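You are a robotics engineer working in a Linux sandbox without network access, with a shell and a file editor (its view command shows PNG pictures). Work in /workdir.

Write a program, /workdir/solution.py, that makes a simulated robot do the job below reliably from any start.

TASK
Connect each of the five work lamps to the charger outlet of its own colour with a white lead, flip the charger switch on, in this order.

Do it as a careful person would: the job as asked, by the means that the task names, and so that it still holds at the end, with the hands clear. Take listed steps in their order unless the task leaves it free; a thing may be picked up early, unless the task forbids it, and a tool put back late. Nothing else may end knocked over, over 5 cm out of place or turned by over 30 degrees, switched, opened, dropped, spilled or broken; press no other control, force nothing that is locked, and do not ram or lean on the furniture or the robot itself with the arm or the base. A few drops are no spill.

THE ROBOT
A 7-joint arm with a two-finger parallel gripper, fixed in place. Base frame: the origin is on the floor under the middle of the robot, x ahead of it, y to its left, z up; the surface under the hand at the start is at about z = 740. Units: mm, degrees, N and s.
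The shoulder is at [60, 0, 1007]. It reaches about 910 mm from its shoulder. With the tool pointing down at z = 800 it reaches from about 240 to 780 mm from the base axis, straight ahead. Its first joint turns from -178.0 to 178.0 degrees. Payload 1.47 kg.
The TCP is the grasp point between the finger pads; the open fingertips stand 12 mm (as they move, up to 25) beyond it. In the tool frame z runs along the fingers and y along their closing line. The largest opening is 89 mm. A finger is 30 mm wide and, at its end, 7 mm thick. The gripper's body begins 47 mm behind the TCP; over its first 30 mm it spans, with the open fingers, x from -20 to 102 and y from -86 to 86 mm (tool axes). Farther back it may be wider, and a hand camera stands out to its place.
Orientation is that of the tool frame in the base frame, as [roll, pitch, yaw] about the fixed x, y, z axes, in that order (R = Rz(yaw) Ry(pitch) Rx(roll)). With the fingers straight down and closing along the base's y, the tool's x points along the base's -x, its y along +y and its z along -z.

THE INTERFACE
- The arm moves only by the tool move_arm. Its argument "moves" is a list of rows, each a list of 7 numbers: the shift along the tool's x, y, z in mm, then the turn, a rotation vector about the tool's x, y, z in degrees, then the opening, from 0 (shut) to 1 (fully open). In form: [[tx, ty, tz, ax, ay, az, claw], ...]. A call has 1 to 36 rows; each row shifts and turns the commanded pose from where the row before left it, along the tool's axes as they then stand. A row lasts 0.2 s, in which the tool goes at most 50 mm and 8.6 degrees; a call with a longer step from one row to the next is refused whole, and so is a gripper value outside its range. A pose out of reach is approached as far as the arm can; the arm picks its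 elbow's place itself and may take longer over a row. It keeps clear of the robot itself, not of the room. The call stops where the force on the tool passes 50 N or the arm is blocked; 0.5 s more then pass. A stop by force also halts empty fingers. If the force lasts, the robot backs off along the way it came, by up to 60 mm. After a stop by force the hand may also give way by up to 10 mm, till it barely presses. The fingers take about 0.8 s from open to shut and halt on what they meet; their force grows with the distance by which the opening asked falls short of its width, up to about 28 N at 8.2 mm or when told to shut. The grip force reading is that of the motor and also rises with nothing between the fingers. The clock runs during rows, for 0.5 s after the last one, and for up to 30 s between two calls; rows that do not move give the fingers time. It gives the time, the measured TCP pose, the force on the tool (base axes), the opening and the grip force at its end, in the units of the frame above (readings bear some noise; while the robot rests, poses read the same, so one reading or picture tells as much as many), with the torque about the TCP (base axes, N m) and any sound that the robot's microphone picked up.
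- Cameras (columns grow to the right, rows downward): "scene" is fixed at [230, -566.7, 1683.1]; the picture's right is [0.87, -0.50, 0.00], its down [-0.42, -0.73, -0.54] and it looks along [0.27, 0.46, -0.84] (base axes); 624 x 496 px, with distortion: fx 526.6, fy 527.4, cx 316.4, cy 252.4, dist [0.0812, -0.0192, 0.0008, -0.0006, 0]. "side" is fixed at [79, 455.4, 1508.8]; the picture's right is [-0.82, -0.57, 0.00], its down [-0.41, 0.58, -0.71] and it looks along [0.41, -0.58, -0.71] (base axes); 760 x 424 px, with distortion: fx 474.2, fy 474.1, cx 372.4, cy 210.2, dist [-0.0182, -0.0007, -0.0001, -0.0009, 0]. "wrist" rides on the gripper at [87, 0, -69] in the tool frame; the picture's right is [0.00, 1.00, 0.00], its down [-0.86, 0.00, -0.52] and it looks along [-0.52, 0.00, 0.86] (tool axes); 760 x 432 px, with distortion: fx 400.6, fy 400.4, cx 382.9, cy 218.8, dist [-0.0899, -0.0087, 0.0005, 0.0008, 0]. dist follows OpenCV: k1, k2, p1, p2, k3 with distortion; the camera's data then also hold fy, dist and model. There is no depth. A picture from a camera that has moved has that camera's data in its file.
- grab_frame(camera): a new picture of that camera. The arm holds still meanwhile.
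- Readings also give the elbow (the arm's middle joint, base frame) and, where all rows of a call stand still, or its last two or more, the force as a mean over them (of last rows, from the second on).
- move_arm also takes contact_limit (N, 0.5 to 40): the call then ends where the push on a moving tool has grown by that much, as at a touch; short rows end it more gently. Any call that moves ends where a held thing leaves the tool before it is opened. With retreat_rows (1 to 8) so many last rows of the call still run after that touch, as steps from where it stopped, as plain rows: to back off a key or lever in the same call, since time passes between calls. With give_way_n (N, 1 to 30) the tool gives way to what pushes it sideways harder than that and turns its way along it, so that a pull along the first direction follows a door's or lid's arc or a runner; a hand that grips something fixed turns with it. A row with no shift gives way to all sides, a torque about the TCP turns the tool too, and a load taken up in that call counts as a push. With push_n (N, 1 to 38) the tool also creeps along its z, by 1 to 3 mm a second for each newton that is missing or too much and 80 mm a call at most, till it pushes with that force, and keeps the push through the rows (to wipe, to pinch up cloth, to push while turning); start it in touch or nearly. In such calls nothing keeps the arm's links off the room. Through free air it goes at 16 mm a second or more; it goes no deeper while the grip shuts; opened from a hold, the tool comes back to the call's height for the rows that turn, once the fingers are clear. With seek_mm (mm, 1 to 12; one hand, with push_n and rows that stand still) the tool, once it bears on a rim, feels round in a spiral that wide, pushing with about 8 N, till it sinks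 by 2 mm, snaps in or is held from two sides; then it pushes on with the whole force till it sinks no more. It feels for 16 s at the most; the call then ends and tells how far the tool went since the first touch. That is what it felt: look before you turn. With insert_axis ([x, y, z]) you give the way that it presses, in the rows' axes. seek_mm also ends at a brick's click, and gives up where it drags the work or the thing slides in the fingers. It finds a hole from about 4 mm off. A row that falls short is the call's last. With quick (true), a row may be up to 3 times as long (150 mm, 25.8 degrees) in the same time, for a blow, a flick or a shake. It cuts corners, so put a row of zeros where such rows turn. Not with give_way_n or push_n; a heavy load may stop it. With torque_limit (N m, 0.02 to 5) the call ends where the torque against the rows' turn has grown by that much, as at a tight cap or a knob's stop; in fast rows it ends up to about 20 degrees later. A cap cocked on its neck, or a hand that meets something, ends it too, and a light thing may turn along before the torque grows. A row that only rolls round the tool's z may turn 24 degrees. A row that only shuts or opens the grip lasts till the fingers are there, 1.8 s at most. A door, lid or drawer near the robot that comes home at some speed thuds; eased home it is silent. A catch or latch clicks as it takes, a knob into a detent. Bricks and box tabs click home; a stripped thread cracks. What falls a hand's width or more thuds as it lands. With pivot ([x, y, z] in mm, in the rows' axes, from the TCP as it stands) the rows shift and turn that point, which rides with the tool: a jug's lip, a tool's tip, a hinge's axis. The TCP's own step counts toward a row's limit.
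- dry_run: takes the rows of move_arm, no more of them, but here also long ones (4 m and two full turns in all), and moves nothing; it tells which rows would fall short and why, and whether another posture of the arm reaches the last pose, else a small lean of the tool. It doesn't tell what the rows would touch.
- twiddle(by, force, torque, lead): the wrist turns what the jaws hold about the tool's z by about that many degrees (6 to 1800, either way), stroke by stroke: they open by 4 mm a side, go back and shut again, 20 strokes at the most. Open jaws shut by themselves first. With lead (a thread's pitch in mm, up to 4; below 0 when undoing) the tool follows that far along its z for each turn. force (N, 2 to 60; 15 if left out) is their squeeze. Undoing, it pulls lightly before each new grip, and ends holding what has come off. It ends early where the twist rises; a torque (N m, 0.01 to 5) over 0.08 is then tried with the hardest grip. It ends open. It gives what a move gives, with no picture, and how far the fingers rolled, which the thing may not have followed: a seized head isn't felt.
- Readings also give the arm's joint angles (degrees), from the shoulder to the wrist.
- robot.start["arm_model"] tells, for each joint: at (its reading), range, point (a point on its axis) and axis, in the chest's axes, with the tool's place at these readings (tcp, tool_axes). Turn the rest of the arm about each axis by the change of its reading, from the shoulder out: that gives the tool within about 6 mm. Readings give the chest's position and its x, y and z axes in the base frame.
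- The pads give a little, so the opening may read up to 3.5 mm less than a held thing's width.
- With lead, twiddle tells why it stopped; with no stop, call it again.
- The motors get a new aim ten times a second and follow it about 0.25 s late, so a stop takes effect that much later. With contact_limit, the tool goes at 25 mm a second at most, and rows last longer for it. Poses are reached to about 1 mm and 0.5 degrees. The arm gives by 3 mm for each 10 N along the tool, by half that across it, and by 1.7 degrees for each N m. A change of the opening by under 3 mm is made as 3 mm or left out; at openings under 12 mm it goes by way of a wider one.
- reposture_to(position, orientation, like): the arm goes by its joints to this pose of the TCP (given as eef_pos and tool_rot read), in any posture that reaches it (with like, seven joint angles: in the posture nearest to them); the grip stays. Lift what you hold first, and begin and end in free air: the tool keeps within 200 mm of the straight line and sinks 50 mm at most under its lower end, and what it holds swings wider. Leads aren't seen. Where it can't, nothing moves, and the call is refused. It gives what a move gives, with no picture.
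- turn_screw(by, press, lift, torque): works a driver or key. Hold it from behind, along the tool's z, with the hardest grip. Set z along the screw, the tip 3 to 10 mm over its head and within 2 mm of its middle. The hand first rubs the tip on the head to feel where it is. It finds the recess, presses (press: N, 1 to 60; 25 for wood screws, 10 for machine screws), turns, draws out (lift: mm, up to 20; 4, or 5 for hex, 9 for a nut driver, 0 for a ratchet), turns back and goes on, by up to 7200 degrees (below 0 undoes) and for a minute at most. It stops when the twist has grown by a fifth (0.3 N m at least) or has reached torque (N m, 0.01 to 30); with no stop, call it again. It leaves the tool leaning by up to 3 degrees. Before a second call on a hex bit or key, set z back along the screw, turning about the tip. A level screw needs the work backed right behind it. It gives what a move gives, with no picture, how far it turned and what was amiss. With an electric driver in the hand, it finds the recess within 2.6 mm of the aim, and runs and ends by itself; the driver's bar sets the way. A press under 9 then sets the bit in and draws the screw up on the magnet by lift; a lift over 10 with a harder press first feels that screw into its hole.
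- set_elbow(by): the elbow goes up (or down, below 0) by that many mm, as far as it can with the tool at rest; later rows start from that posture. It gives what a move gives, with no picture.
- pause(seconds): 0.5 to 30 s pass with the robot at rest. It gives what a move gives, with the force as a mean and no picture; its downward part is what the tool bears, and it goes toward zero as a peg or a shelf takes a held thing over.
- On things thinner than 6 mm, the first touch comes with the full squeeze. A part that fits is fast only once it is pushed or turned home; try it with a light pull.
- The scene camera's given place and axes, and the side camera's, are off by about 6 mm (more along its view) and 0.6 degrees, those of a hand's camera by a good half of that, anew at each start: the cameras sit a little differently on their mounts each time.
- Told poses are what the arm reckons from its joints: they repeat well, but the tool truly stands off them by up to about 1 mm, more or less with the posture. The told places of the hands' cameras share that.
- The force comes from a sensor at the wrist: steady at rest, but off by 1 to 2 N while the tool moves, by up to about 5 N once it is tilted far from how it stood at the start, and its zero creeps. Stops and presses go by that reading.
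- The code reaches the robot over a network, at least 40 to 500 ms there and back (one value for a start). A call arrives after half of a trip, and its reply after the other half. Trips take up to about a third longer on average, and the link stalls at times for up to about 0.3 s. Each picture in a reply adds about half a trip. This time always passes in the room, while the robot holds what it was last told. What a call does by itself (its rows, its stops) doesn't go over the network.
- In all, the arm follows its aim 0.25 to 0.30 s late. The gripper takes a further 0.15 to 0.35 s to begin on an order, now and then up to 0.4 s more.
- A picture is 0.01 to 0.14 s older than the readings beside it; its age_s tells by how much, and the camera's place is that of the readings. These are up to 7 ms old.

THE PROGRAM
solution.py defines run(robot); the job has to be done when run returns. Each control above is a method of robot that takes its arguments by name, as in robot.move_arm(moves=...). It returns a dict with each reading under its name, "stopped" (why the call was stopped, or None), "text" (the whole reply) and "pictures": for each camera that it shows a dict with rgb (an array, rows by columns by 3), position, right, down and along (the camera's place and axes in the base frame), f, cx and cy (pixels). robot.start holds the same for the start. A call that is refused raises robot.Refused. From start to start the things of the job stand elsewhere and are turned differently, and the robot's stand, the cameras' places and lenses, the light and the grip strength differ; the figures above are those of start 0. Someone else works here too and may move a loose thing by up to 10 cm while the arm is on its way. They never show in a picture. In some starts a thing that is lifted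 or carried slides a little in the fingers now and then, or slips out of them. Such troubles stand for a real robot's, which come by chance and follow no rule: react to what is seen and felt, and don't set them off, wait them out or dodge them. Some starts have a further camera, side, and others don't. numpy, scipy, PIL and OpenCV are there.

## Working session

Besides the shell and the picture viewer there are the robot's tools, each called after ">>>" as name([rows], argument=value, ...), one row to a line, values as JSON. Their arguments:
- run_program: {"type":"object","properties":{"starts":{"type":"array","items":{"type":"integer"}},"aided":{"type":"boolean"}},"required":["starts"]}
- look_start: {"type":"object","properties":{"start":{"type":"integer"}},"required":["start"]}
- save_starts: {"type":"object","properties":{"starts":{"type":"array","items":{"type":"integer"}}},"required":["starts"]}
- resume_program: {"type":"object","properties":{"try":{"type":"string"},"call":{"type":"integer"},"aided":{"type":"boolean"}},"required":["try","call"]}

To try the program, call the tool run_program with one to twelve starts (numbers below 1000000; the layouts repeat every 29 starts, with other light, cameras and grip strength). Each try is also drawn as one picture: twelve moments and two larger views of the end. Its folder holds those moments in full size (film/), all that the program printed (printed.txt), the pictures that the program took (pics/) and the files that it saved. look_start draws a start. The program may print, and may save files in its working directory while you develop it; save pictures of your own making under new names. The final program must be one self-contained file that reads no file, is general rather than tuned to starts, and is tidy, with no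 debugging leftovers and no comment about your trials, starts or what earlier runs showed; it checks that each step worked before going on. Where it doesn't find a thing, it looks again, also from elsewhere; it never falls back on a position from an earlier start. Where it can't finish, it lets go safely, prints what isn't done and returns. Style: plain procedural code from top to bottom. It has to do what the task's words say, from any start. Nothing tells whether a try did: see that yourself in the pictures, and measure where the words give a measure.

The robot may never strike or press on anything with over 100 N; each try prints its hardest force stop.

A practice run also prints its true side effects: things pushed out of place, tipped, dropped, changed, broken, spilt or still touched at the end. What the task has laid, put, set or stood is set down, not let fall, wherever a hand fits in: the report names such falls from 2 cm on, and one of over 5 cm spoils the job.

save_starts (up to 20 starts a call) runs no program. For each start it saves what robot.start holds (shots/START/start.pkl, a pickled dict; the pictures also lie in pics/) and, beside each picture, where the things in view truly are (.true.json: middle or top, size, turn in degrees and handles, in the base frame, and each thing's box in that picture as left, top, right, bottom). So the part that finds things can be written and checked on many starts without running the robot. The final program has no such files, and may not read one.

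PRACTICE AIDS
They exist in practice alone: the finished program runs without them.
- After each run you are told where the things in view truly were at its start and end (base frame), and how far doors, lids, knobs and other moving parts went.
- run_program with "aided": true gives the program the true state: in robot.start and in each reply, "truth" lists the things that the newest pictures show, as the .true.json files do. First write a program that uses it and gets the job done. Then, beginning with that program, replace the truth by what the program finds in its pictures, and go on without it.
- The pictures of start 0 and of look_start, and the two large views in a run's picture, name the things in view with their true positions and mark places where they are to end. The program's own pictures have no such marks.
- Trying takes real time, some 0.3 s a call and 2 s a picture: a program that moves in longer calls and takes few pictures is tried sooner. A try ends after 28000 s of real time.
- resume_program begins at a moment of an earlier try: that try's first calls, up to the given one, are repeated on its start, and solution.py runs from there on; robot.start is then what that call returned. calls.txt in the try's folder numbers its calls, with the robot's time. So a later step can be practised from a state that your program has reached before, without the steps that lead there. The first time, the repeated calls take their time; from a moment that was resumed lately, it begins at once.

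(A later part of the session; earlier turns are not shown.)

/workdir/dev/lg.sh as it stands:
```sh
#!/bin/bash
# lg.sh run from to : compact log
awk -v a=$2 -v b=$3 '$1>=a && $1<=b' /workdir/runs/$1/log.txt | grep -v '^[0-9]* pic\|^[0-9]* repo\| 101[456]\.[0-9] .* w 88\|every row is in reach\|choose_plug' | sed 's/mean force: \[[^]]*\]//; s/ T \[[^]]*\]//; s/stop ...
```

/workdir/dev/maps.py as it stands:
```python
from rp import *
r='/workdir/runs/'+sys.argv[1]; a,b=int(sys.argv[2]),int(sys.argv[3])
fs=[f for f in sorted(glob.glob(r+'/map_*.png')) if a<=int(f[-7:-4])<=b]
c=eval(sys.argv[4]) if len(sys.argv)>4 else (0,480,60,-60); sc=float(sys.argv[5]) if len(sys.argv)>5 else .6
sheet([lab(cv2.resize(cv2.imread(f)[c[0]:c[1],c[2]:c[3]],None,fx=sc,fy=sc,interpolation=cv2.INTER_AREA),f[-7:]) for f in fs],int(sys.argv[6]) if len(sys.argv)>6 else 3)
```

>>> run_program(starts=[644456,315719,779399,120765,166675,207889,723989,139240,437056,100268,192331,853164])

```text
start 644456: the program ran to its end; ended at 1062 s after 520 calls; force stops 0; side effects: none; picture: runs/034_start644456/film.png
truly, at the start (base frame, mm): charging lead middle [418.0, 148.0, 742.0]; charging plug middle [392.0, 22.0, 746.0], turned -107.0 degrees; charging plug middle [435.0, 21.0, 746.0], turned -79.0 degrees; charging lead middle [615.0, 170.0, 742.0]; charging plug middle [603.0, 42.0, 746.0], turned -101.0 degrees; charging plug middle [647.0, 45.0, 746.0], turned -73.0 degrees; charging lead middle [574.0, -211.0, 742.0]; charging plug middle [587.0, -83.0, 746.0], turned -76.0 degrees; charging plug middle [630.0, -95.0, 746.0], turned 89.0 degrees; charging lead middle [578.0, -360.0, 743.0]; charging plug middle [566.0, -232.0, 746.0], turned -95.0 degrees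; charging plug middle [610.0, -235.0, 746.0], turned 164.0 degrees; charging lead middle [502.0, -445.0, 743.0]; charging plug middle [532.0, -319.0, 746.0], turned 67.0 degrees; charging plug middle [572.0, -337.0, 746.0], turned -114.0 degrees; charger switch middle [739.0, -176.0, 818.0], slid to 0.0 (shut 0.0, open 14.0)
truly, at the end (base frame, mm): charging lead middle [564.0, 79.0, 761.0]; charging plug middle [662.0, -71.0, 776.0], turned -176.0 degrees; charging plug middle [662.0, 230.0, 776.0], turned 114.0 degrees; charging lead middle [546.0, 59.0, 755.0]; charging plug middle [662.0, -27.0, 776.0], turned 174.0 degrees; charging plug middle [662.0, 150.0, 776.0], turned -177.0 degrees; charging lead middle [555.0, -70.0, 763.0]; charging plug middle [648.0, 67.0, 776.0], turned -100.0 degrees; charging plug middle [662.0, -159.0, 776.0], turned 68.0 degrees; charging lead middle [637.0, -282.0, 769.0]; charging plug middle [661.0, -116.0, 776.0], turned 86.0 degrees; charging plug middle [660.0, -303.0, 776.0], turned -86.0 degrees; charging lead middle [543.0, -290.0, 758.0]; charging plug middle [662.0, -203.0, 776.0], turned 128.0 degrees; charging plug middle [660.0, -379.0, 777.0], turned -180.0 degrees; charger switch middle [739.0, -190.0, 818.0], slid to 14.0 (shut 0.0, open 14.0)
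truly, parts that move: charger switch slides from 0 (shut) to 14 (open) mm: 0 at the start, 0 to 14 on the way, 14 at the end
Done: all five lamps are connected and the charger is on.
40:bO 64:draw_o 64:bL! 93:bL 122:rL 148:draw_o 148:rO! 177:rO 201:lay_do 201:pL! 227:draw_o 227:oL! 251:lay_do 251:pO! 280:pO 310:lay_do 310:pL! 352:draw_o 352:pL! 381:yL 410:pL 439:yO 468:oO 497:oL 520:switch real 4289s r-158/69 o-202/-379 y-70/230 b-26/151 p-114/-299

start 315719: the program ran to its end; ended at 1263 s after 671 calls; force stops 0; side effects: ch lead2 a on the floor; ch lead2 b on the floor; picture: runs/034_start315719/film.png
truly, at the start (base frame, mm): charging lead middle [551.0, 44.0, 743.0]; charging plug middle [596.0, -66.0, 746.0], turned -75.0 degrees; charging plug middle [638.0, -54.0, 746.0], turned 127.0 degrees; charging lead middle [637.0, 256.0, 742.0]; charging plug middle [587.0, 147.0, 746.0], turned 19.0 degrees; charging plug middle [625.0, 125.0, 746.0], turned 74.0 degrees; charging lead middle [563.0, -88.0, 742.0]; charging plug middle [491.0, 19.0, 746.0], turned -50.0 degrees; charging plug middle [532.0, 37.0, 746.0], turned 119.0 degrees; charging lead middle [439.0, -402.0, 742.0]; charging plug middle [451.0, -273.0, 746.0], turned -97.0 degrees; charging plug middle [493.0, -285.0, 746.0], turned -115.0 degrees; charging lead middle [624.0, -386.0, 742.0]; charging plug middle [564.0, -280.0, 746.0], turned -85.0 degrees; charging plug middle [600.0, -256.0, 746.0], turned 107.0 degrees; charger switch middle [739.0, -176.0, 818.0], slid to 0.0 (shut 0.0, open 14.0)
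truly, at the end (base frame, mm): charging lead middle [567.0, 72.0, 758.0]; charging plug middle [661.0, -71.0, 776.0], turned -158.0 degrees; charging plug middle [662.0, 230.0, 776.0], turned 28.0 degrees; charging lead middle [547.0, 45.0, 754.0]; charging plug middle [662.0, -27.0, 776.0], turned 172.0 degrees; charging plug middle [662.0, 150.0, 776.0], turned -168.0 degrees; charging lead middle [117.0, -349.0, 5.0]; charging plug middle [215.0, -254.0, 6.0], turned -36.0 degrees; charging plug middle [229.0, -396.0, 6.0], turned -142.0 degrees; charging lead middle [543.0, -295.0, 756.0]; charging plug middle [662.0, -203.0, 776.0], turned 14.0 degrees; charging plug middle [662.0, -381.0, 776.0], turned 62.0 degrees; charging lead middle [550.0, -43.0, 756.0]; charging plug middle [662.0, 70.0, 776.0], turned 22.0 degrees; charging plug middle [662.0, -159.0, 776.0], turned 88.0 degrees; charger switch middle [739.0, -176.0, 818.0], slid to 0.0 (shut 0.0, open 14.0)
truly, parts that move: charger switch slides from 0 (shut) to 14 (open) mm: 0 at the start, 0 to 0 on the way, 0 at the end
Not done: these lamps aren't connected, so the charger stays off: purple
39:draw_o 39:rO! 63:draw_o 63:rL! 92:bO 121:bL 150:yO 182:draw_o 182:yL! 219:draw_o 219:yL! 243:lay_do 243:yL! 272:yL 311:draw_o 311:rO! 343:draw_o 343:rL! 368:draw_o 368:rL! 394:draw_o 394:rO! 423:rO 452:rL 481:oL 512:oO 540:draw_o 540:pL! real 4457s r-159/71 o-203/-379 y-71/230 b-27/150 p-115/-299

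start 779399: the program ran to its end; ended at 824 s after 384 calls; force stops 0; side effects: none; picture: runs/034_start779399/film.png
truly, at the start (base frame, mm): charging lead middle [514.0, 199.0, 743.0]; charging plug middle [464.0, 75.0, 746.0], turned 12.0 degrees; charging plug middle [500.0, 78.0, 746.0], turned -75.0 degrees; charging lead middle [543.0, 208.0, 744.0]; charging plug middle [566.0, 80.0, 746.0], turned 12.0 degrees; charging plug middle [607.0, 97.0, 746.0], turned 5.0 degrees; charging lead middle [508.0, -175.0, 742.0]; charging plug middle [462.0, -58.0, 746.0], turned -52.0 degrees; charging plug middle [504.0, -45.0, 746.0], turned 116.0 degrees; charging lead middle [461.0, -389.0, 742.0]; charging plug middle [415.0, -269.0, 746.0], turned -70.0 degrees; charging plug middle [458.0, -260.0, 746.0], turned -89.0 degrees; charging lead middle [569.0, -387.0, 742.0]; charging plug middle [546.0, -261.0, 746.0], turned -102.0 degrees; charging plug middle [590.0, -260.0, 746.0], turned -100.0 degrees; charger switch middle [739.0, -176.0, 818.0], slid to 0.0 (shut 0.0, open 14.0)
truly, at the end (base frame, mm): charging lead middle [553.0, 87.0, 754.0]; charging plug middle [662.0, -27.0, 776.0], turned -92.0 degrees; charging plug middle [662.0, 150.0, 777.0], turned 3.0 degrees; charging lead middle [571.0, 83.0, 757.0]; charging plug middle [662.0, -71.0, 776.0], turned -134.0 degrees; charging plug middle [662.0, 231.0, 776.0], turned 169.0 degrees; charging lead middle [550.0, -43.0, 757.0]; charging plug middle [663.0, 70.0, 776.0], turned 176.0 degrees; charging plug middle [662.0, -159.0, 776.0], turned 95.0 degrees; charging lead middle [542.0, -292.0, 756.0]; charging plug middle [662.0, -203.0, 776.0], turned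 156.0 degrees; charging plug middle [659.0, -380.0, 776.0], turned 14.0 degrees; charging lead middle [543.0, -209.0, 756.0]; charging plug middle [662.0, -115.0, 776.0], turned -144.0 degrees; charging plug middle [661.0, -301.0, 776.0], turned 21.0 degrees; charger switch middle [739.0, -190.0, 818.0], slid to 14.0 (shut 0.0, open 14.0)
truly, parts that move: charger switch slides from 0 (shut) to 14 (open) mm: 0 at the start, 0 to 14 on the way, 14 at the end
Done: all five lamps are connected and the charger is on.
47:yL 76:yO 100:lay_do 100:bL! 129:bO 158:bL 187:rO 217:rL 246:pL 275:pO 301:draw_o 301:oL! 330:oO 359:oL 384:switch real 3001s r-158/72 o-202/-378 y-70/231 b-26/151 p-114/-298

start 120765: the program ran to its end; ended at 652 s after 332 calls; force stops 0; side effects: none; picture: runs/034_start120765/film.png
truly, at the start (base frame, mm): charging lead middle [404.0, 123.0, 742.0]; charging plug middle [368.0, 0.0, 746.0], turned -112.0 degrees; charging plug middle [412.0, -5.0, 746.0], turned -84.0 degrees; charging lead middle [552.0, 191.0, 742.0]; charging plug middle [527.0, 65.0, 746.0], turned -107.0 degrees; charging plug middle [571.0, 63.0, 746.0], turned -79.0 degrees; charging lead middle [504.0, -155.0, 742.0]; charging plug middle [446.0, -37.0, 746.0], turned 103.0 degrees; charging plug middle [489.0, -33.0, 746.0], turned -143.0 degrees; charging lead middle [401.0, -346.0, 742.0]; charging plug middle [437.0, -222.0, 746.0], turned -108.0 degrees; charging plug middle [477.0, -242.0, 746.0], turned -126.0 degrees; charging lead middle [587.0, -503.0, 742.0]; charging plug middle [570.0, -375.0, 746.0], turned -84.0 degrees; charging plug middle [614.0, -377.0, 746.0], turned -103.0 degrees; charger switch middle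 [739.0, -176.0, 818.0], slid to 0.0 (shut 0.0, open 14.0)
truly, at the end (base frame, mm): charging lead middle [550.0, -44.0, 758.0]; charging plug middle [662.0, -159.0, 776.0], turned -1.0 degrees; charging plug middle [663.0, 70.0, 776.0], turned 155.0 degrees; charging lead middle [568.0, 82.0, 756.0]; charging plug middle [662.0, -71.0, 776.0], turned 16.0 degrees; charging plug middle [663.0, 230.0, 776.0], turned 90.0 degrees; charging lead middle [545.0, 49.0, 755.0]; charging plug middle [663.0, 150.0, 776.0], turned 25.0 degrees; charging plug middle [662.0, -27.0, 776.0], turned 9.0 degrees; charging lead middle [545.0, -210.0, 756.0]; charging plug middle [662.0, -115.0, 776.0], turned 144.0 degrees; charging plug middle [662.0, -301.0, 776.0], turned 38.0 degrees; charging lead middle [542.0, -291.0, 757.0]; charging plug middle [662.0, -203.0, 776.0], turned 113.0 degrees; charging plug middle [660.0, -379.0, 776.0], turned 8.0 degrees; charger switch middle [739.0, -190.0, 818.0], slid to 14.0 (shut 0.0, open 14.0)
truly, parts that move: charger switch slides from 0 (shut) to 14 (open) mm: 0 at the start, 0 to 14 on the way, 14 at the end
Done: all five lamps are connected and the charger is on.
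40:yL 69:yO 105:bO 135:bL 164:pL 193:pO 222:oO 251:oL 280:rL 309:rO 332:switch real 2216s r-158/71 o-202/-378 y-70/230 b-26/150 p-114/-299

start 166675: the program ran to its end; ended at 899 s after 413 calls; force stops 0; side effects: none; picture: runs/034_start166675/film.png
truly, at the start (base frame, mm): charging lead middle [466.0, 214.0, 742.0]; charging plug middle [427.0, 91.0, 746.0], turned -113.0 degrees; charging plug middle [470.0, 85.0, 746.0], turned -85.0 degrees; charging lead middle [629.0, 249.0, 742.0]; charging plug middle [603.0, 130.0, 746.0], turned 40.0 degrees; charging plug middle [645.0, 118.0, 746.0], turned 85.0 degrees; charging lead middle [588.0, -229.0, 742.0]; charging plug middle [536.0, -111.0, 746.0], turned -68.0 degrees; charging plug middle [579.0, -100.0, 746.0], turned -86.0 degrees; charging lead middle [497.0, -413.0, 743.0]; charging plug middle [430.0, -303.0, 746.0], turned -149.0 degrees; charging plug middle [470.0, -286.0, 746.0], turned -177.0 degrees; charging lead middle [534.0, -487.0, 743.0]; charging plug middle [562.0, -362.0, 746.0], turned -110.0 degrees; charging plug middle [603.0, -378.0, 746.0], turned 112.0 degrees; charger switch middle [739.0, -176.0, 818.0], slid to 0.0 (shut 0.0, open 14.0)
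truly, at the end (base frame, mm): charging lead middle [544.0, 59.0, 755.0]; charging plug middle [662.0, -27.0, 776.0], turned -143.0 degrees; charging plug middle [662.0, 150.0, 776.0], turned 151.0 degrees; charging lead middle [565.0, 75.0, 760.0]; charging plug middle [662.0, -71.0, 776.0], turned -180.0 degrees; charging plug middle [663.0, 230.0, 776.0], turned 21.0 degrees; charging lead middle [550.0, -47.0, 755.0]; charging plug middle [663.0, 70.0, 776.0], turned -178.0 degrees; charging plug middle [662.0, -159.0, 776.0], turned 47.0 degrees; charging lead middle [544.0, -216.0, 757.0]; charging plug middle [662.0, -115.0, 776.0], turned -44.0 degrees; charging plug middle [662.0, -300.0, 776.0], turned 57.0 degrees; charging lead middle [545.0, -299.0, 756.0]; charging plug middle [662.0, -203.0, 776.0], turned 146.0 degrees; charging plug middle [663.0, -380.0, 776.0], turned 58.0 degrees; charger switch middle [739.0, -190.0, 818.0], slid to 14.0 (shut 0.0, open 14.0)
truly, parts that move: charger switch slides from 0 (shut) to 14 (open) mm: 0 at the start, 0 to 14 on the way, 14 at the end
Done: all five lamps are connected and the charger is on.
40:rO 69:rL 95:draw_o 95:yL! 124:pL 153:pO 182:bL 211:bO 248:draw_o 248:yL! 277:oL 303:lay_do 303:oO! 332:oO 361:yO 390:yL 413:switch real 3297s r-159/70 o-203/-379 y-71/229 b-27/150 p-115/-299

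start 207889: the program ran to its end; ended at 739 s after 329 calls; force stops 0; side effects: none; picture: runs/034_start207889/film.png
truly, at the start (base frame, mm): charging lead middle [422.0, 45.0, 742.0]; charging plug middle [397.0, -81.0, 746.0], turned -106.0 degrees; charging plug middle [441.0, -82.0, 746.0], turned -78.0 degrees; charging lead middle [601.0, 130.0, 742.0]; charging plug middle [578.0, 3.0, 746.0], turned -105.0 degrees; charging plug middle [622.0, 3.0, 746.0], turned -77.0 degrees; charging lead middle [576.0, -182.0, 742.0]; charging plug middle [489.0, -87.0, 746.0], turned -49.0 degrees; charging plug middle [527.0, -63.0, 746.0], turned -68.0 degrees; charging lead middle [489.0, -348.0, 742.0]; charging plug middle [395.0, -260.0, 746.0], turned -44.0 degrees; charging plug middle [430.0, -234.0, 746.0], turned -63.0 degrees; charging lead middle [643.0, -457.0, 742.0]; charging plug middle [603.0, -335.0, 746.0], turned -73.0 degrees; charging plug middle [647.0, -328.0, 746.0], turned -92.0 degrees; charger switch middle [739.0, -226.0, 818.0], slid to 0.0 (shut 0.0, open 14.0)
truly, at the end (base frame, mm): charging lead middle [543.0, 13.0, 757.0]; charging plug middle [662.0, -77.0, 776.0], turned -1.0 degrees; charging plug middle [662.0, 101.0, 776.0], turned 67.0 degrees; charging lead middle [567.0, 29.0, 757.0]; charging plug middle [662.0, -121.0, 776.0], turned 165.0 degrees; charging plug middle [659.0, 180.0, 776.0], turned 158.0 degrees; charging lead middle [553.0, -93.0, 756.0]; charging plug middle [662.0, 20.0, 776.0], turned 16.0 degrees; charging plug middle [662.0, -209.0, 776.0], turned 74.0 degrees; charging lead middle [544.0, -350.0, 754.0]; charging plug middle [662.0, -253.0, 776.0], turned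 102.0 degrees; charging plug middle [662.0, -431.0, 776.0], turned -86.0 degrees; charging lead middle [544.0, -257.0, 757.0]; charging plug middle [662.0, -165.0, 776.0], turned 150.0 degrees; charging plug middle [662.0, -350.0, 776.0], turned -84.0 degrees; charger switch middle [739.0, -240.0, 818.0], slid to 14.0 (shut 0.0, open 14.0)
truly, parts that move: charger switch slides from 0 (shut) to 14 (open) mm: 0 at the start, 0 to 14 on the way, 14 at the end
Done: all five lamps are connected and the charger is on.
40:yL 69:yO 98:rO 127:rL 157:oL 188:oO 218:bL 248:bO 277:pO 306:pL 329:switch real 2511s r-208/21 o-252/-428 y-120/180 b-76/101 p-164/-348

start 723989: the program ran to its end; ended at 1177 s after 590 calls; force stops 0; side effects: none; picture: runs/034_start723989/film.png
truly, at the start (base frame, mm): charging lead middle [488.0, 291.0, 743.0]; charging plug middle [433.0, 170.0, 746.0], turned 158.0 degrees; charging plug middle [473.0, 168.0, 746.0], turned -142.0 degrees; charging lead middle [523.0, 287.0, 743.0]; charging plug middle [550.0, 161.0, 746.0], turned -3.0 degrees; charging plug middle [592.0, 177.0, 746.0], turned 24.0 degrees; charging lead middle [446.0, -107.0, 742.0]; charging plug middle [469.0, 20.0, 746.0], turned -101.0 degrees; charging plug middle [510.0, 5.0, 746.0], turned -120.0 degrees; charging lead middle [579.0, -245.0, 742.0]; charging plug middle [579.0, -142.0, 746.0], turned -172.0 degrees; charging plug middle [619.0, -124.0, 746.0], turned 156.0 degrees; charging lead middle [680.0, -368.0, 742.0]; charging plug middle [599.0, -267.0, 746.0], turned 120.0 degrees; charging plug middle [638.0, -246.0, 746.0], turned -70.0 degrees; charger switch middle [739.0, -76.0, 818.0], slid to 0.0 (shut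 0.0, open 14.0)
truly, at the end (base frame, mm): charging lead middle [577.0, 152.0, 778.0]; charging plug middle [661.0, 73.0, 775.0], turned 169.0 degrees; charging plug middle [663.0, 250.0, 776.0], turned 166.0 degrees; charging lead middle [582.0, 163.0, 770.0]; charging plug middle [661.0, 30.0, 776.0], turned -180.0 degrees; charging plug middle [642.0, 327.0, 776.0], turned -113.0 degrees; charging lead middle [550.0, 55.0, 755.0]; charging plug middle [662.0, 170.0, 776.0], turned 5.0 degrees; charging plug middle [662.0, -59.0, 776.0], turned 15.0 degrees; charging lead middle [550.0, -117.0, 756.0]; charging plug middle [662.0, -15.0, 776.0], turned -56.0 degrees; charging plug middle [660.0, -200.0, 777.0], turned -89.0 degrees; charging lead middle [544.0, -190.0, 755.0]; charging plug middle [662.0, -103.0, 776.0], turned 8.0 degrees; charging plug middle [663.0, -280.0, 776.0], turned 81.0 degrees; charger switch middle [739.0, -90.0, 818.0], slid to 14.0 (shut 0.0, open 14.0)
truly, parts that move: charger switch slides from 0 (shut) to 14 (open) mm: 0 at the start, 0 to 14 on the way, 14 at the end
Done: all five lamps are connected and the charger is on.
40:yL 69:yO 99:draw_o 99:bL! 128:rO 157:rL 181:draw_o 181:pL! 220:lay_do 220:pL! 249:bL 273:lay_do 273:bO! 327:bO 356:pO 382:draw_o 382:pL! 406:lay_do 406:pL! 435:oO 461:draw_o 461:pL! 485:lay_do 485:pL! 514:oL 538:lay_do 538:pL! 567:pL 590:switch real 4598s r-59/171 o-103/-279 y29/330 b73/250 p-15/-201

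start 139240: the program ran to its end; ended at 933 s after 486 calls; force stops 0; side effects: none; picture: runs/034_start139240/film.png
truly, at the start (base frame, mm): charging lead middle [419.0, 299.0, 742.0]; charging plug middle [476.0, 183.0, 746.0], turned -69.0 degrees; charging plug middle [511.0, 209.0, 746.0], turned -41.0 degrees; charging lead middle [624.0, 331.0, 742.0]; charging plug middle [627.0, 216.0, 746.0], turned 16.0 degrees; charging plug middle [670.0, 207.0, 746.0], turned 173.0 degrees; charging lead middle [584.0, -106.0, 742.0]; charging plug middle [519.0, -4.0, 746.0], turned -130.0 degrees; charging plug middle [554.0, 23.0, 746.0], turned 109.0 degrees; charging lead middle [438.0, -377.0, 742.0]; charging plug middle [410.0, -251.0, 746.0], turned -79.0 degrees; charging plug middle [454.0, -249.0, 746.0], turned -98.0 degrees; charging lead middle [602.0, -395.0, 742.0]; charging plug middle [593.0, -266.0, 746.0], turned -87.0 degrees; charging plug middle [637.0, -271.0, 746.0], turned -106.0 degrees; charger switch middle [739.0, -126.0, 818.0], slid to 0.0 (shut 0.0, open 14.0)
truly, at the end (base frame, mm): charging lead middle [544.0, 115.0, 757.0]; charging plug middle [662.0, 23.0, 776.0], turned -132.0 degrees; charging plug middle [663.0, 201.0, 776.0], turned 75.0 degrees; charging lead middle [554.0, 27.0, 759.0]; charging plug middle [662.0, 121.0, 776.0], turned -51.0 degrees; charging plug middle [662.0, -109.0, 776.0], turned -90.0 degrees; charging lead middle [565.0, 132.0, 757.0]; charging plug middle [662.0, 281.0, 776.0], turned -103.0 degrees; charging plug middle [662.0, -21.0, 776.0], turned 36.0 degrees; charging lead middle [544.0, -245.0, 756.0]; charging plug middle [662.0, -153.0, 776.0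], turned 180.0 degrees; charging plug middle [663.0, -330.0, 776.0], turned 127.0 degrees; charging lead middle [545.0, -160.0, 757.0]; charging plug middle [662.0, -65.0, 776.0], turned 135.0 degrees; charging plug middle [663.0, -250.0, 776.0], turned 40.0 degrees; charger switch middle [739.0, -140.0, 818.0], slid to 14.0 (shut 0.0, open 14.0)
truly, parts that move: charger switch slides from 0 (shut) to 14 (open) mm: 0 at the start, 0 to 14 on the way, 14 at the end
Done: all five lamps are connected and the charger is on.
35:lay_do 67:return 102:yO 126:lay_do 126:yL! 155:yL 184:rL 213:rO 239:draw_o 239:bL! 268:pL 292:draw_o 292:pO! 321:pO 347:draw_o 347:oL! 376:bL 405:bO 434:oL 463:oO 486:switch real 3414s r-108/122 o-152/-328 y-20/281 b24/202 p-64/-248

start 437056: the program ran to its end; ended at 862 s after 465 calls; force stops 0; side effects: none; picture: runs/034_start437056/film.png
truly, at the start (base frame, mm): charging lead middle [472.0, 195.0, 742.0]; charging plug middle [419.0, 77.0, 746.0], turned -119.0 degrees; charging plug middle [462.0, 66.0, 746.0], turned -91.0 degrees; charging lead middle [616.0, 140.0, 742.0]; charging plug middle [577.0, 17.0, 746.0], turned -113.0 degrees; charging plug middle [621.0, 11.0, 746.0], turned -85.0 degrees; charging lead middle [500.0, -213.0, 742.0]; charging plug middle [453.0, -93.0, 746.0], turned -47.0 degrees; charging plug middle [497.0, -85.0, 746.0], turned -105.0 degrees; charging lead middle [428.0, -419.0, 742.0]; charging plug middle [402.0, -293.0, 746.0], turned -80.0 degrees; charging plug middle [446.0, -292.0, 746.0], turned -98.0 degrees; charging lead middle [575.0, -403.0, 742.0]; charging plug middle [507.0, -294.0, 747.0], turned -157.0 degrees; charging plug middle [549.0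, -277.0, 746.0], turned -69.0 degrees; charger switch middle [739.0, -176.0, 818.0], slid to 0.0 (shut 0.0, open 14.0)
truly, at the end (base frame, mm): charging lead middle [542.0, 62.0, 756.0]; charging plug middle [662.0, -27.0, 776.0], turned -111.0 degrees; charging plug middle [660.0, 150.0, 776.0], turned -177.0 degrees; charging lead middle [600.0, 95.0, 762.0]; charging plug middle [662.0, -71.0, 776.0], turned -174.0 degrees; charging plug middle [663.0, 230.0, 776.0], turned 49.0 degrees; charging lead middle [555.0, -73.0, 757.0]; charging plug middle [662.0, 68.0, 776.0], turned -61.0 degrees; charging plug middle [662.0, -159.0, 776.0], turned 31.0 degrees; charging lead middle [543.0, -294.0, 757.0]; charging plug middle [662.0, -203.0, 776.0], turned 169.0 degrees; charging plug middle [663.0, -380.0, 776.0], turned 93.0 degrees; charging lead middle [546.0, -219.0, 755.0]; charging plug middle [662.0, -115.0, 776.0], turned 24.0 degrees; charging plug middle [662.0, -301.0, 776.0], turned 74.0 degrees; charger switch middle [739.0, -190.0, 818.0], slid to 14.0 (shut 0.0, open 14.0)
truly, parts that move: charger switch slides from 0 (shut) to 14 (open) mm: 0 at the start, 0 to 14 on the way, 14 at the end
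Done: all five lamps are connected and the charger is on.
58:return 93:return 123:draw_o 123:yL! 152:yL 181:yO 210:bL 239:bO 268:rO 298:rL 327:pL 353:draw_o 353:pO! 382:pO 411:oL 442:oO 465:switch real 3092s r-159/72 o-203/-379 y-71/230 b-27/151 p-115/-299

start 100268: the program ran to its end; ended at 709 s after 357 calls; force stops 0; side effects: none; picture: runs/034_start100268/film.png
truly, at the start (base frame, mm): charging lead middle [515.0, 119.0, 742.0]; charging plug middle [447.0, 9.0, 746.0], turned -127.0 degrees; charging plug middle [488.0, -7.0, 746.0], turned -99.0 degrees; charging lead middle [661.0, 245.0, 742.0]; charging plug middle [613.0, 133.0, 746.0], turned -44.0 degrees; charging plug middle [653.0, 114.0, 746.0], turned 74.0 degrees; charging lead middle [576.0, -244.0, 742.0]; charging plug middle [581.0, -115.0, 746.0], turned -93.0 degrees; charging plug middle [624.0, -124.0, 746.0], turned -112.0 degrees; charging lead middle [491.0, -386.0, 742.0]; charging plug middle [469.0, -259.0, 746.0], turned -81.0 degrees; charging plug middle [513.0, -259.0, 746.0], turned -100.0 degrees; charging lead middle [603.0, -365.0, 742.0]; charging plug middle [618.0, -237.0, 746.0], turned -98.0 degrees; charging plug middle [660.0, -250.0, 746.0], turned -117.0 degrees; charger switch middle [789.0, -176.0, 818.0], slid to 0.0 (shut 0.0, open 14.0)
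truly, at the end (base frame, mm): charging lead middle [594.0, 63.0, 756.0]; charging plug middle [712.0, -27.0, 776.0], turned -141.0 degrees; charging plug middle [712.0, 150.0, 776.0], turned 131.0 degrees; charging lead middle [615.0, 75.0, 757.0]; charging plug middle [712.0, -71.0, 776.0], turned -179.0 degrees; charging plug middle [710.0, 230.0, 776.0], turned -178.0 degrees; charging lead middle [600.0, -46.0, 757.0]; charging plug middle [712.0, 70.0, 776.0], turned -149.0 degrees; charging plug middle [712.0, -159.0, 776.0], turned -16.0 degrees; charging lead middle [592.0, -291.0, 757.0]; charging plug middle [712.0, -203.0, 776.0], turned 33.0 degrees; charging plug middle [710.0, -379.0, 776.0], turned -90.0 degrees; charging lead middle [594.0, -208.0, 756.0]; charging plug middle [712.0, -115.0, 776.0], turned 2.0 degrees; charging plug middle [712.0, -300.0, 776.0], turned 41.0 degrees; charger switch middle [789.0, -190.0, 818.0], slid to 14.0 (shut 0.0, open 14.0)
truly, parts that move: charger switch slides from 0 (shut) to 14 (open) mm: 0 at the start, 0 to 14 on the way, 14 at the end
Done: all five lamps are connected and the charger is on.
40:yL 69:yO 99:bL 129:bO 158:rO 187:rL 216:pL 247:pO 273:draw_o 273:oL! 302:oO 334:oL 357:switch real 2424s r-158/71 o-202/-379 y-70/230 b-26/151 p-114/-299

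start 192331: the program ran to its end; ended at 757 s after 374 calls; force stops 0; side effects: none; picture: runs/034_start192331/film.png
truly, at the start (base frame, mm): charging lead middle [469.0, 167.0, 742.0]; charging plug middle [422.0, 47.0, 746.0], turned -117.0 degrees; charging plug middle [465.0, 38.0, 746.0], turned -89.0 degrees; charging lead middle [643.0, 178.0, 742.0]; charging plug middle [604.0, 63.0, 746.0], turned -41.0 degrees; charging plug middle [644.0, 46.0, 746.0], turned 79.0 degrees; charging lead middle [443.0, -199.0, 742.0]; charging plug middle [478.0, -75.0, 746.0], turned -107.0 degrees; charging plug middle [518.0, -94.0, 746.0], turned -125.0 degrees; charging lead middle [554.0, -310.0, 742.0]; charging plug middle [563.0, -196.0, 746.0], turned -168.0 degrees; charging plug middle [607.0, -189.0, 746.0], turned 92.0 degrees; charging lead middle [670.0, -428.0, 742.0]; charging plug middle [579.0, -337.0, 746.0], turned 132.0 degrees; charging plug middle [615.0, -312.0, 746.0], turned -75.0 degrees; charger switch middle [739.0, -126.0, 818.0], slid to 0.0 (shut 0.0, open 14.0)
truly, at the end (base frame, mm): charging lead middle [542.0, 112.0, 756.0]; charging plug middle [662.0, 23.0, 776.0], turned 20.0 degrees; charging plug middle [660.0, 199.0, 776.0], turned 98.0 degrees; charging lead middle [566.0, 127.0, 757.0]; charging plug middle [662.0, -21.0, 777.0], turned 3.0 degrees; charging plug middle [663.0, 280.0, 776.0], turned 131.0 degrees; charging lead middle [550.0, 5.0, 757.0]; charging plug middle [662.0, 120.0, 776.0], turned 78.0 degrees; charging plug middle [662.0, -109.0, 776.0], turned 41.0 degrees; charging lead middle [547.0, -145.0, 757.0]; charging plug middle [662.0, -65.0, 776.0], turned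 -146.0 degrees; charging plug middle [663.0, -250.0, 776.0], turned 124.0 degrees; charging lead middle [544.0, -247.0, 756.0]; charging plug middle [662.0, -153.0, 776.0], turned -139.0 degrees; charging plug middle [663.0, -330.0, 776.0], turned 108.0 degrees; charger switch middle [739.0, -140.0, 818.0], slid to 14.0 (shut 0.0, open 14.0)
truly, parts that move: charger switch slides from 0 (shut) to 14 (open) mm: 0 at the start, 0 to 14 on the way, 14 at the end
Done: all five lamps are connected and the charger is on.
37:draw_o 37:yL! 66:yL 90:lay_do 90:yO! 119:yO 148:bL 177:bO 206:rO 235:rL 264:pL 293:pO 322:oL 351:oO 374:switch real 2654s r-108/121 o-152/-329 y-20/280 b24/201 p-64/-249

start 853164: the program ran to its end; ended at 984 s after 406 calls; force stops 0; side effects: none; picture: runs/034_start853164/film.png
truly, at the start (base frame, mm): charging lead middle [438.0, 55.0, 743.0]; charging plug middle [360.0, -45.0, 746.0], turned -34.0 degrees; charging plug middle [398.0, -69.0, 746.0], turned -12.0 degrees; charging lead middle [483.0, 129.0, 743.0]; charging plug middle [471.0, 2.0, 747.0], turned -86.0 degrees; charging plug middle [515.0, 5.0, 746.0], turned -72.0 degrees; charging lead middle [608.0, -162.0, 742.0]; charging plug middle [592.0, -42.0, 746.0], turned -110.0 degrees; charging plug middle [635.0, -33.0, 746.0], turned 85.0 degrees; charging lead middle [489.0, -328.0, 742.0]; charging plug middle [403.0, -232.0, 746.0], turned -49.0 degrees; charging plug middle [440.0, -209.0, 746.0], turned -68.0 degrees; charging lead middle [623.0, -495.0, 742.0]; charging plug middle [573.0, -376.0, 746.0], turned -69.0 degrees; charging plug middle [616.0, -366.0, 746.0], turned -87.0 degrees; charger switch middle [739.0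, -226.0, 818.0], slid to 0.0 (shut 0.0, open 14.0)
truly, at the end (base frame, mm): charging lead middle [569.0, 34.0, 770.0]; charging plug middle [662.0, -77.0, 776.0], turned 30.0 degrees; charging plug middle [659.0, 100.0, 776.0], turned 114.0 degrees; charging lead middle [565.0, 33.0, 760.0]; charging plug middle [662.0, -121.0, 776.0], turned 124.0 degrees; charging plug middle [662.0, 180.0, 776.0], turned 168.0 degrees; charging lead middle [551.0, -99.0, 758.0]; charging plug middle [662.0, -209.0, 776.0], turned -116.0 degrees; charging plug middle [662.0, 20.0, 776.0], turned -166.0 degrees; charging lead middle [544.0, -253.0, 755.0]; charging plug middle [662.0, -165.0, 776.0], turned -24.0 degrees; charging plug middle [661.0, -349.0, 776.0], turned 16.0 degrees; charging lead middle [623.0, -395.0, 762.0]; charging plug middle [662.0, -253.0, 776.0], turned 89.0 degrees; charging plug middle [662.0, -430.0, 776.0], turned -90.0 degrees; charger switch middle [739.0, -240.0, 818.0], slid to 14.0 (shut 0.0, open 14.0)
truly, parts that move: charger switch slides from 0 (shut) to 14 (open) mm: 0 at the start, 0 to 14 on the way, 14 at the end
Done: all five lamps are connected and the charger is on.
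35:lay_do 35:rO! 64:pL 93:pO 117:lay_do 117:oL! 146:oO 176:oL 205:rO 241:rL 270:yL 294:lay_do 294:yO! 323:yO 353:bL 383:bO 406:switch real 3609s r-209/20 o-253/-429 y-121/179 b-77/100 p-165/-350
```

```bash
cd /workdir; python3 dev/why.py 034; bash dev/lg.sh 034_start315719 512 560 150 | grep -v "t[0-9]* \[.* w 88" | grep -v "move [234] t" | head -40; python3 dev/maps.py 034_start315719 0 560 "(0,600,60,-60)" 0.42 4
```

```text
034_start100268 273:oL!(cov,w3.1,draw) 334:oL(rch)
034_start120765 105:bO(ph)
034_start139240 126:yL!(lay) 239:bL!(cov,w3.2,draw) 292:pO!(cov,w2.7,draw) 347:oL!(cov,w2.7,draw)
034_start166675 95:yL!(w2.4,draw) 248:yL!(cov,w0.0,w2.8,draw) 303:oO!(cov,lay)
034_start192331 37:yL!(w3.2,draw) 90:yO!(cov,lay)
034_start207889 157:oL(rch)
034_start315719 39:rO!(cov,w2.4,draw) 63:rL!(w3.2,draw) 182:yL!(cov,w2.4,draw) 219:yL!(cov,w0.0,w2.4,draw) 243:yL!(lay) 311:rO!(cov,w0.0,w2.7,draw) 343:rL!(cov,w0.0,draw) 368:rL!(cov,w2.7,draw) 394:rO!(cov,w2.7,draw) 540:pL!(cov,w2.7,draw)
034_start437056 123:yL!(w3.2,draw) 353:pO!(cov,w3.2,draw)
034_start644456 64:bL!(w3.2,draw) 148:rO!(w2.9,draw) 201:pL!(lay) 227:oL!(cov,w2.9,draw) 251:pO!(cov,lay) 310:pL!(cov,TAUT,lay) 352:pL!(cov,w2.3,draw) 497:oL(cov)
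034_start723989 99:bL!(cov,w2.9,draw) 181:pL!(w2.9,draw) 220:pL!(lost,seek,ph,INS,lay) 273:bO!(cov,TAUT,lay) 327:bO(cov,ph) 382:pL!(w2.9,draw) 406:pL!(w16.8,lay) 461:pL!(cov,w2.9,draw) 485:pL!(lay) 538:pL!(w16.8,lay)
034_start779399 47:yL(ph) 100:bL!(cov,lay) 301:oL!(cov,w2.9,draw)
034_start853164 35:rO!(lay) 117:oL!(cov,lay) 176:oL(rch) 241:rL(ph) 294:yO!(cov,lay)
512 move 6 t1016 [ 653.5 -203.1 955.6 -180. 0.7 -0.4] F [-0.4, -0.2, 0.5] w 21.9 j3 -10 j7 158 e 1223 
512 plug_in [<413.5 -272.5 h88.5 s0.94> [orange outlet]] -> True
525 find_leads -> [L([<331.5 -196.5 h27.0 s0.90> <329.5 -219.0 h7.5 s0.86>] None t-184)]
528 find_again [. <331.5 -196.5 h27.0 s0.90>] -> <331.0 -196.5 h27.0 s0.90>
528 plug_is_free False
528 find_again [. <331.5 -196.5 h27.0 s0.90>] -> <331.0 -196.5 h27.0 s0.90>
531 find_hold -> [<265.7 -228.1 h18.3> 73.0]
535 move 3 {'contact_limit': 4} t1052 [ 265.7 -228.3 765.9 18.4 -0. 0. ] F [-0.2, -0.2, 0.8] w 15.1 j3 -4 j7 -66 e 1303 
536 take -> 2.7
537 move 14 {'contact_limit': 4} t1062 [ 115.8 -319. 779.5 29.3 -0. 0.1] F [-0.3, 0.0, 0.4] w 2.7 j3 -25 j7 -106 e 1303 
538 move 2 {'contact_limit': 4} t1063 [ 115.6 -318.6 768.9 29.3 -0. 0.2] F [-0.1, -0.2, 0.6] w 2.7 j3 -26 j7 -108 e 1301 
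540 move 7 {'contact_limit': 6} t1073 [ 118.3 -316.5 955.6 29.3 -0. 0.1] F [-0.2, -0.3, 0.2] w 21.9 j3 -18 j7 -100 e 1286 
540 draw_out [<331.5 -196.5 h27.0 s0.90> .] -> None
540 lay_better [<331.5 -196.5 h27.0 s0.90> 0 .] -> None
540 plug_in [<331.5 -196.5 h27.0 s0.90> [purple lamp]] -> False
553 find_leads -> []
```

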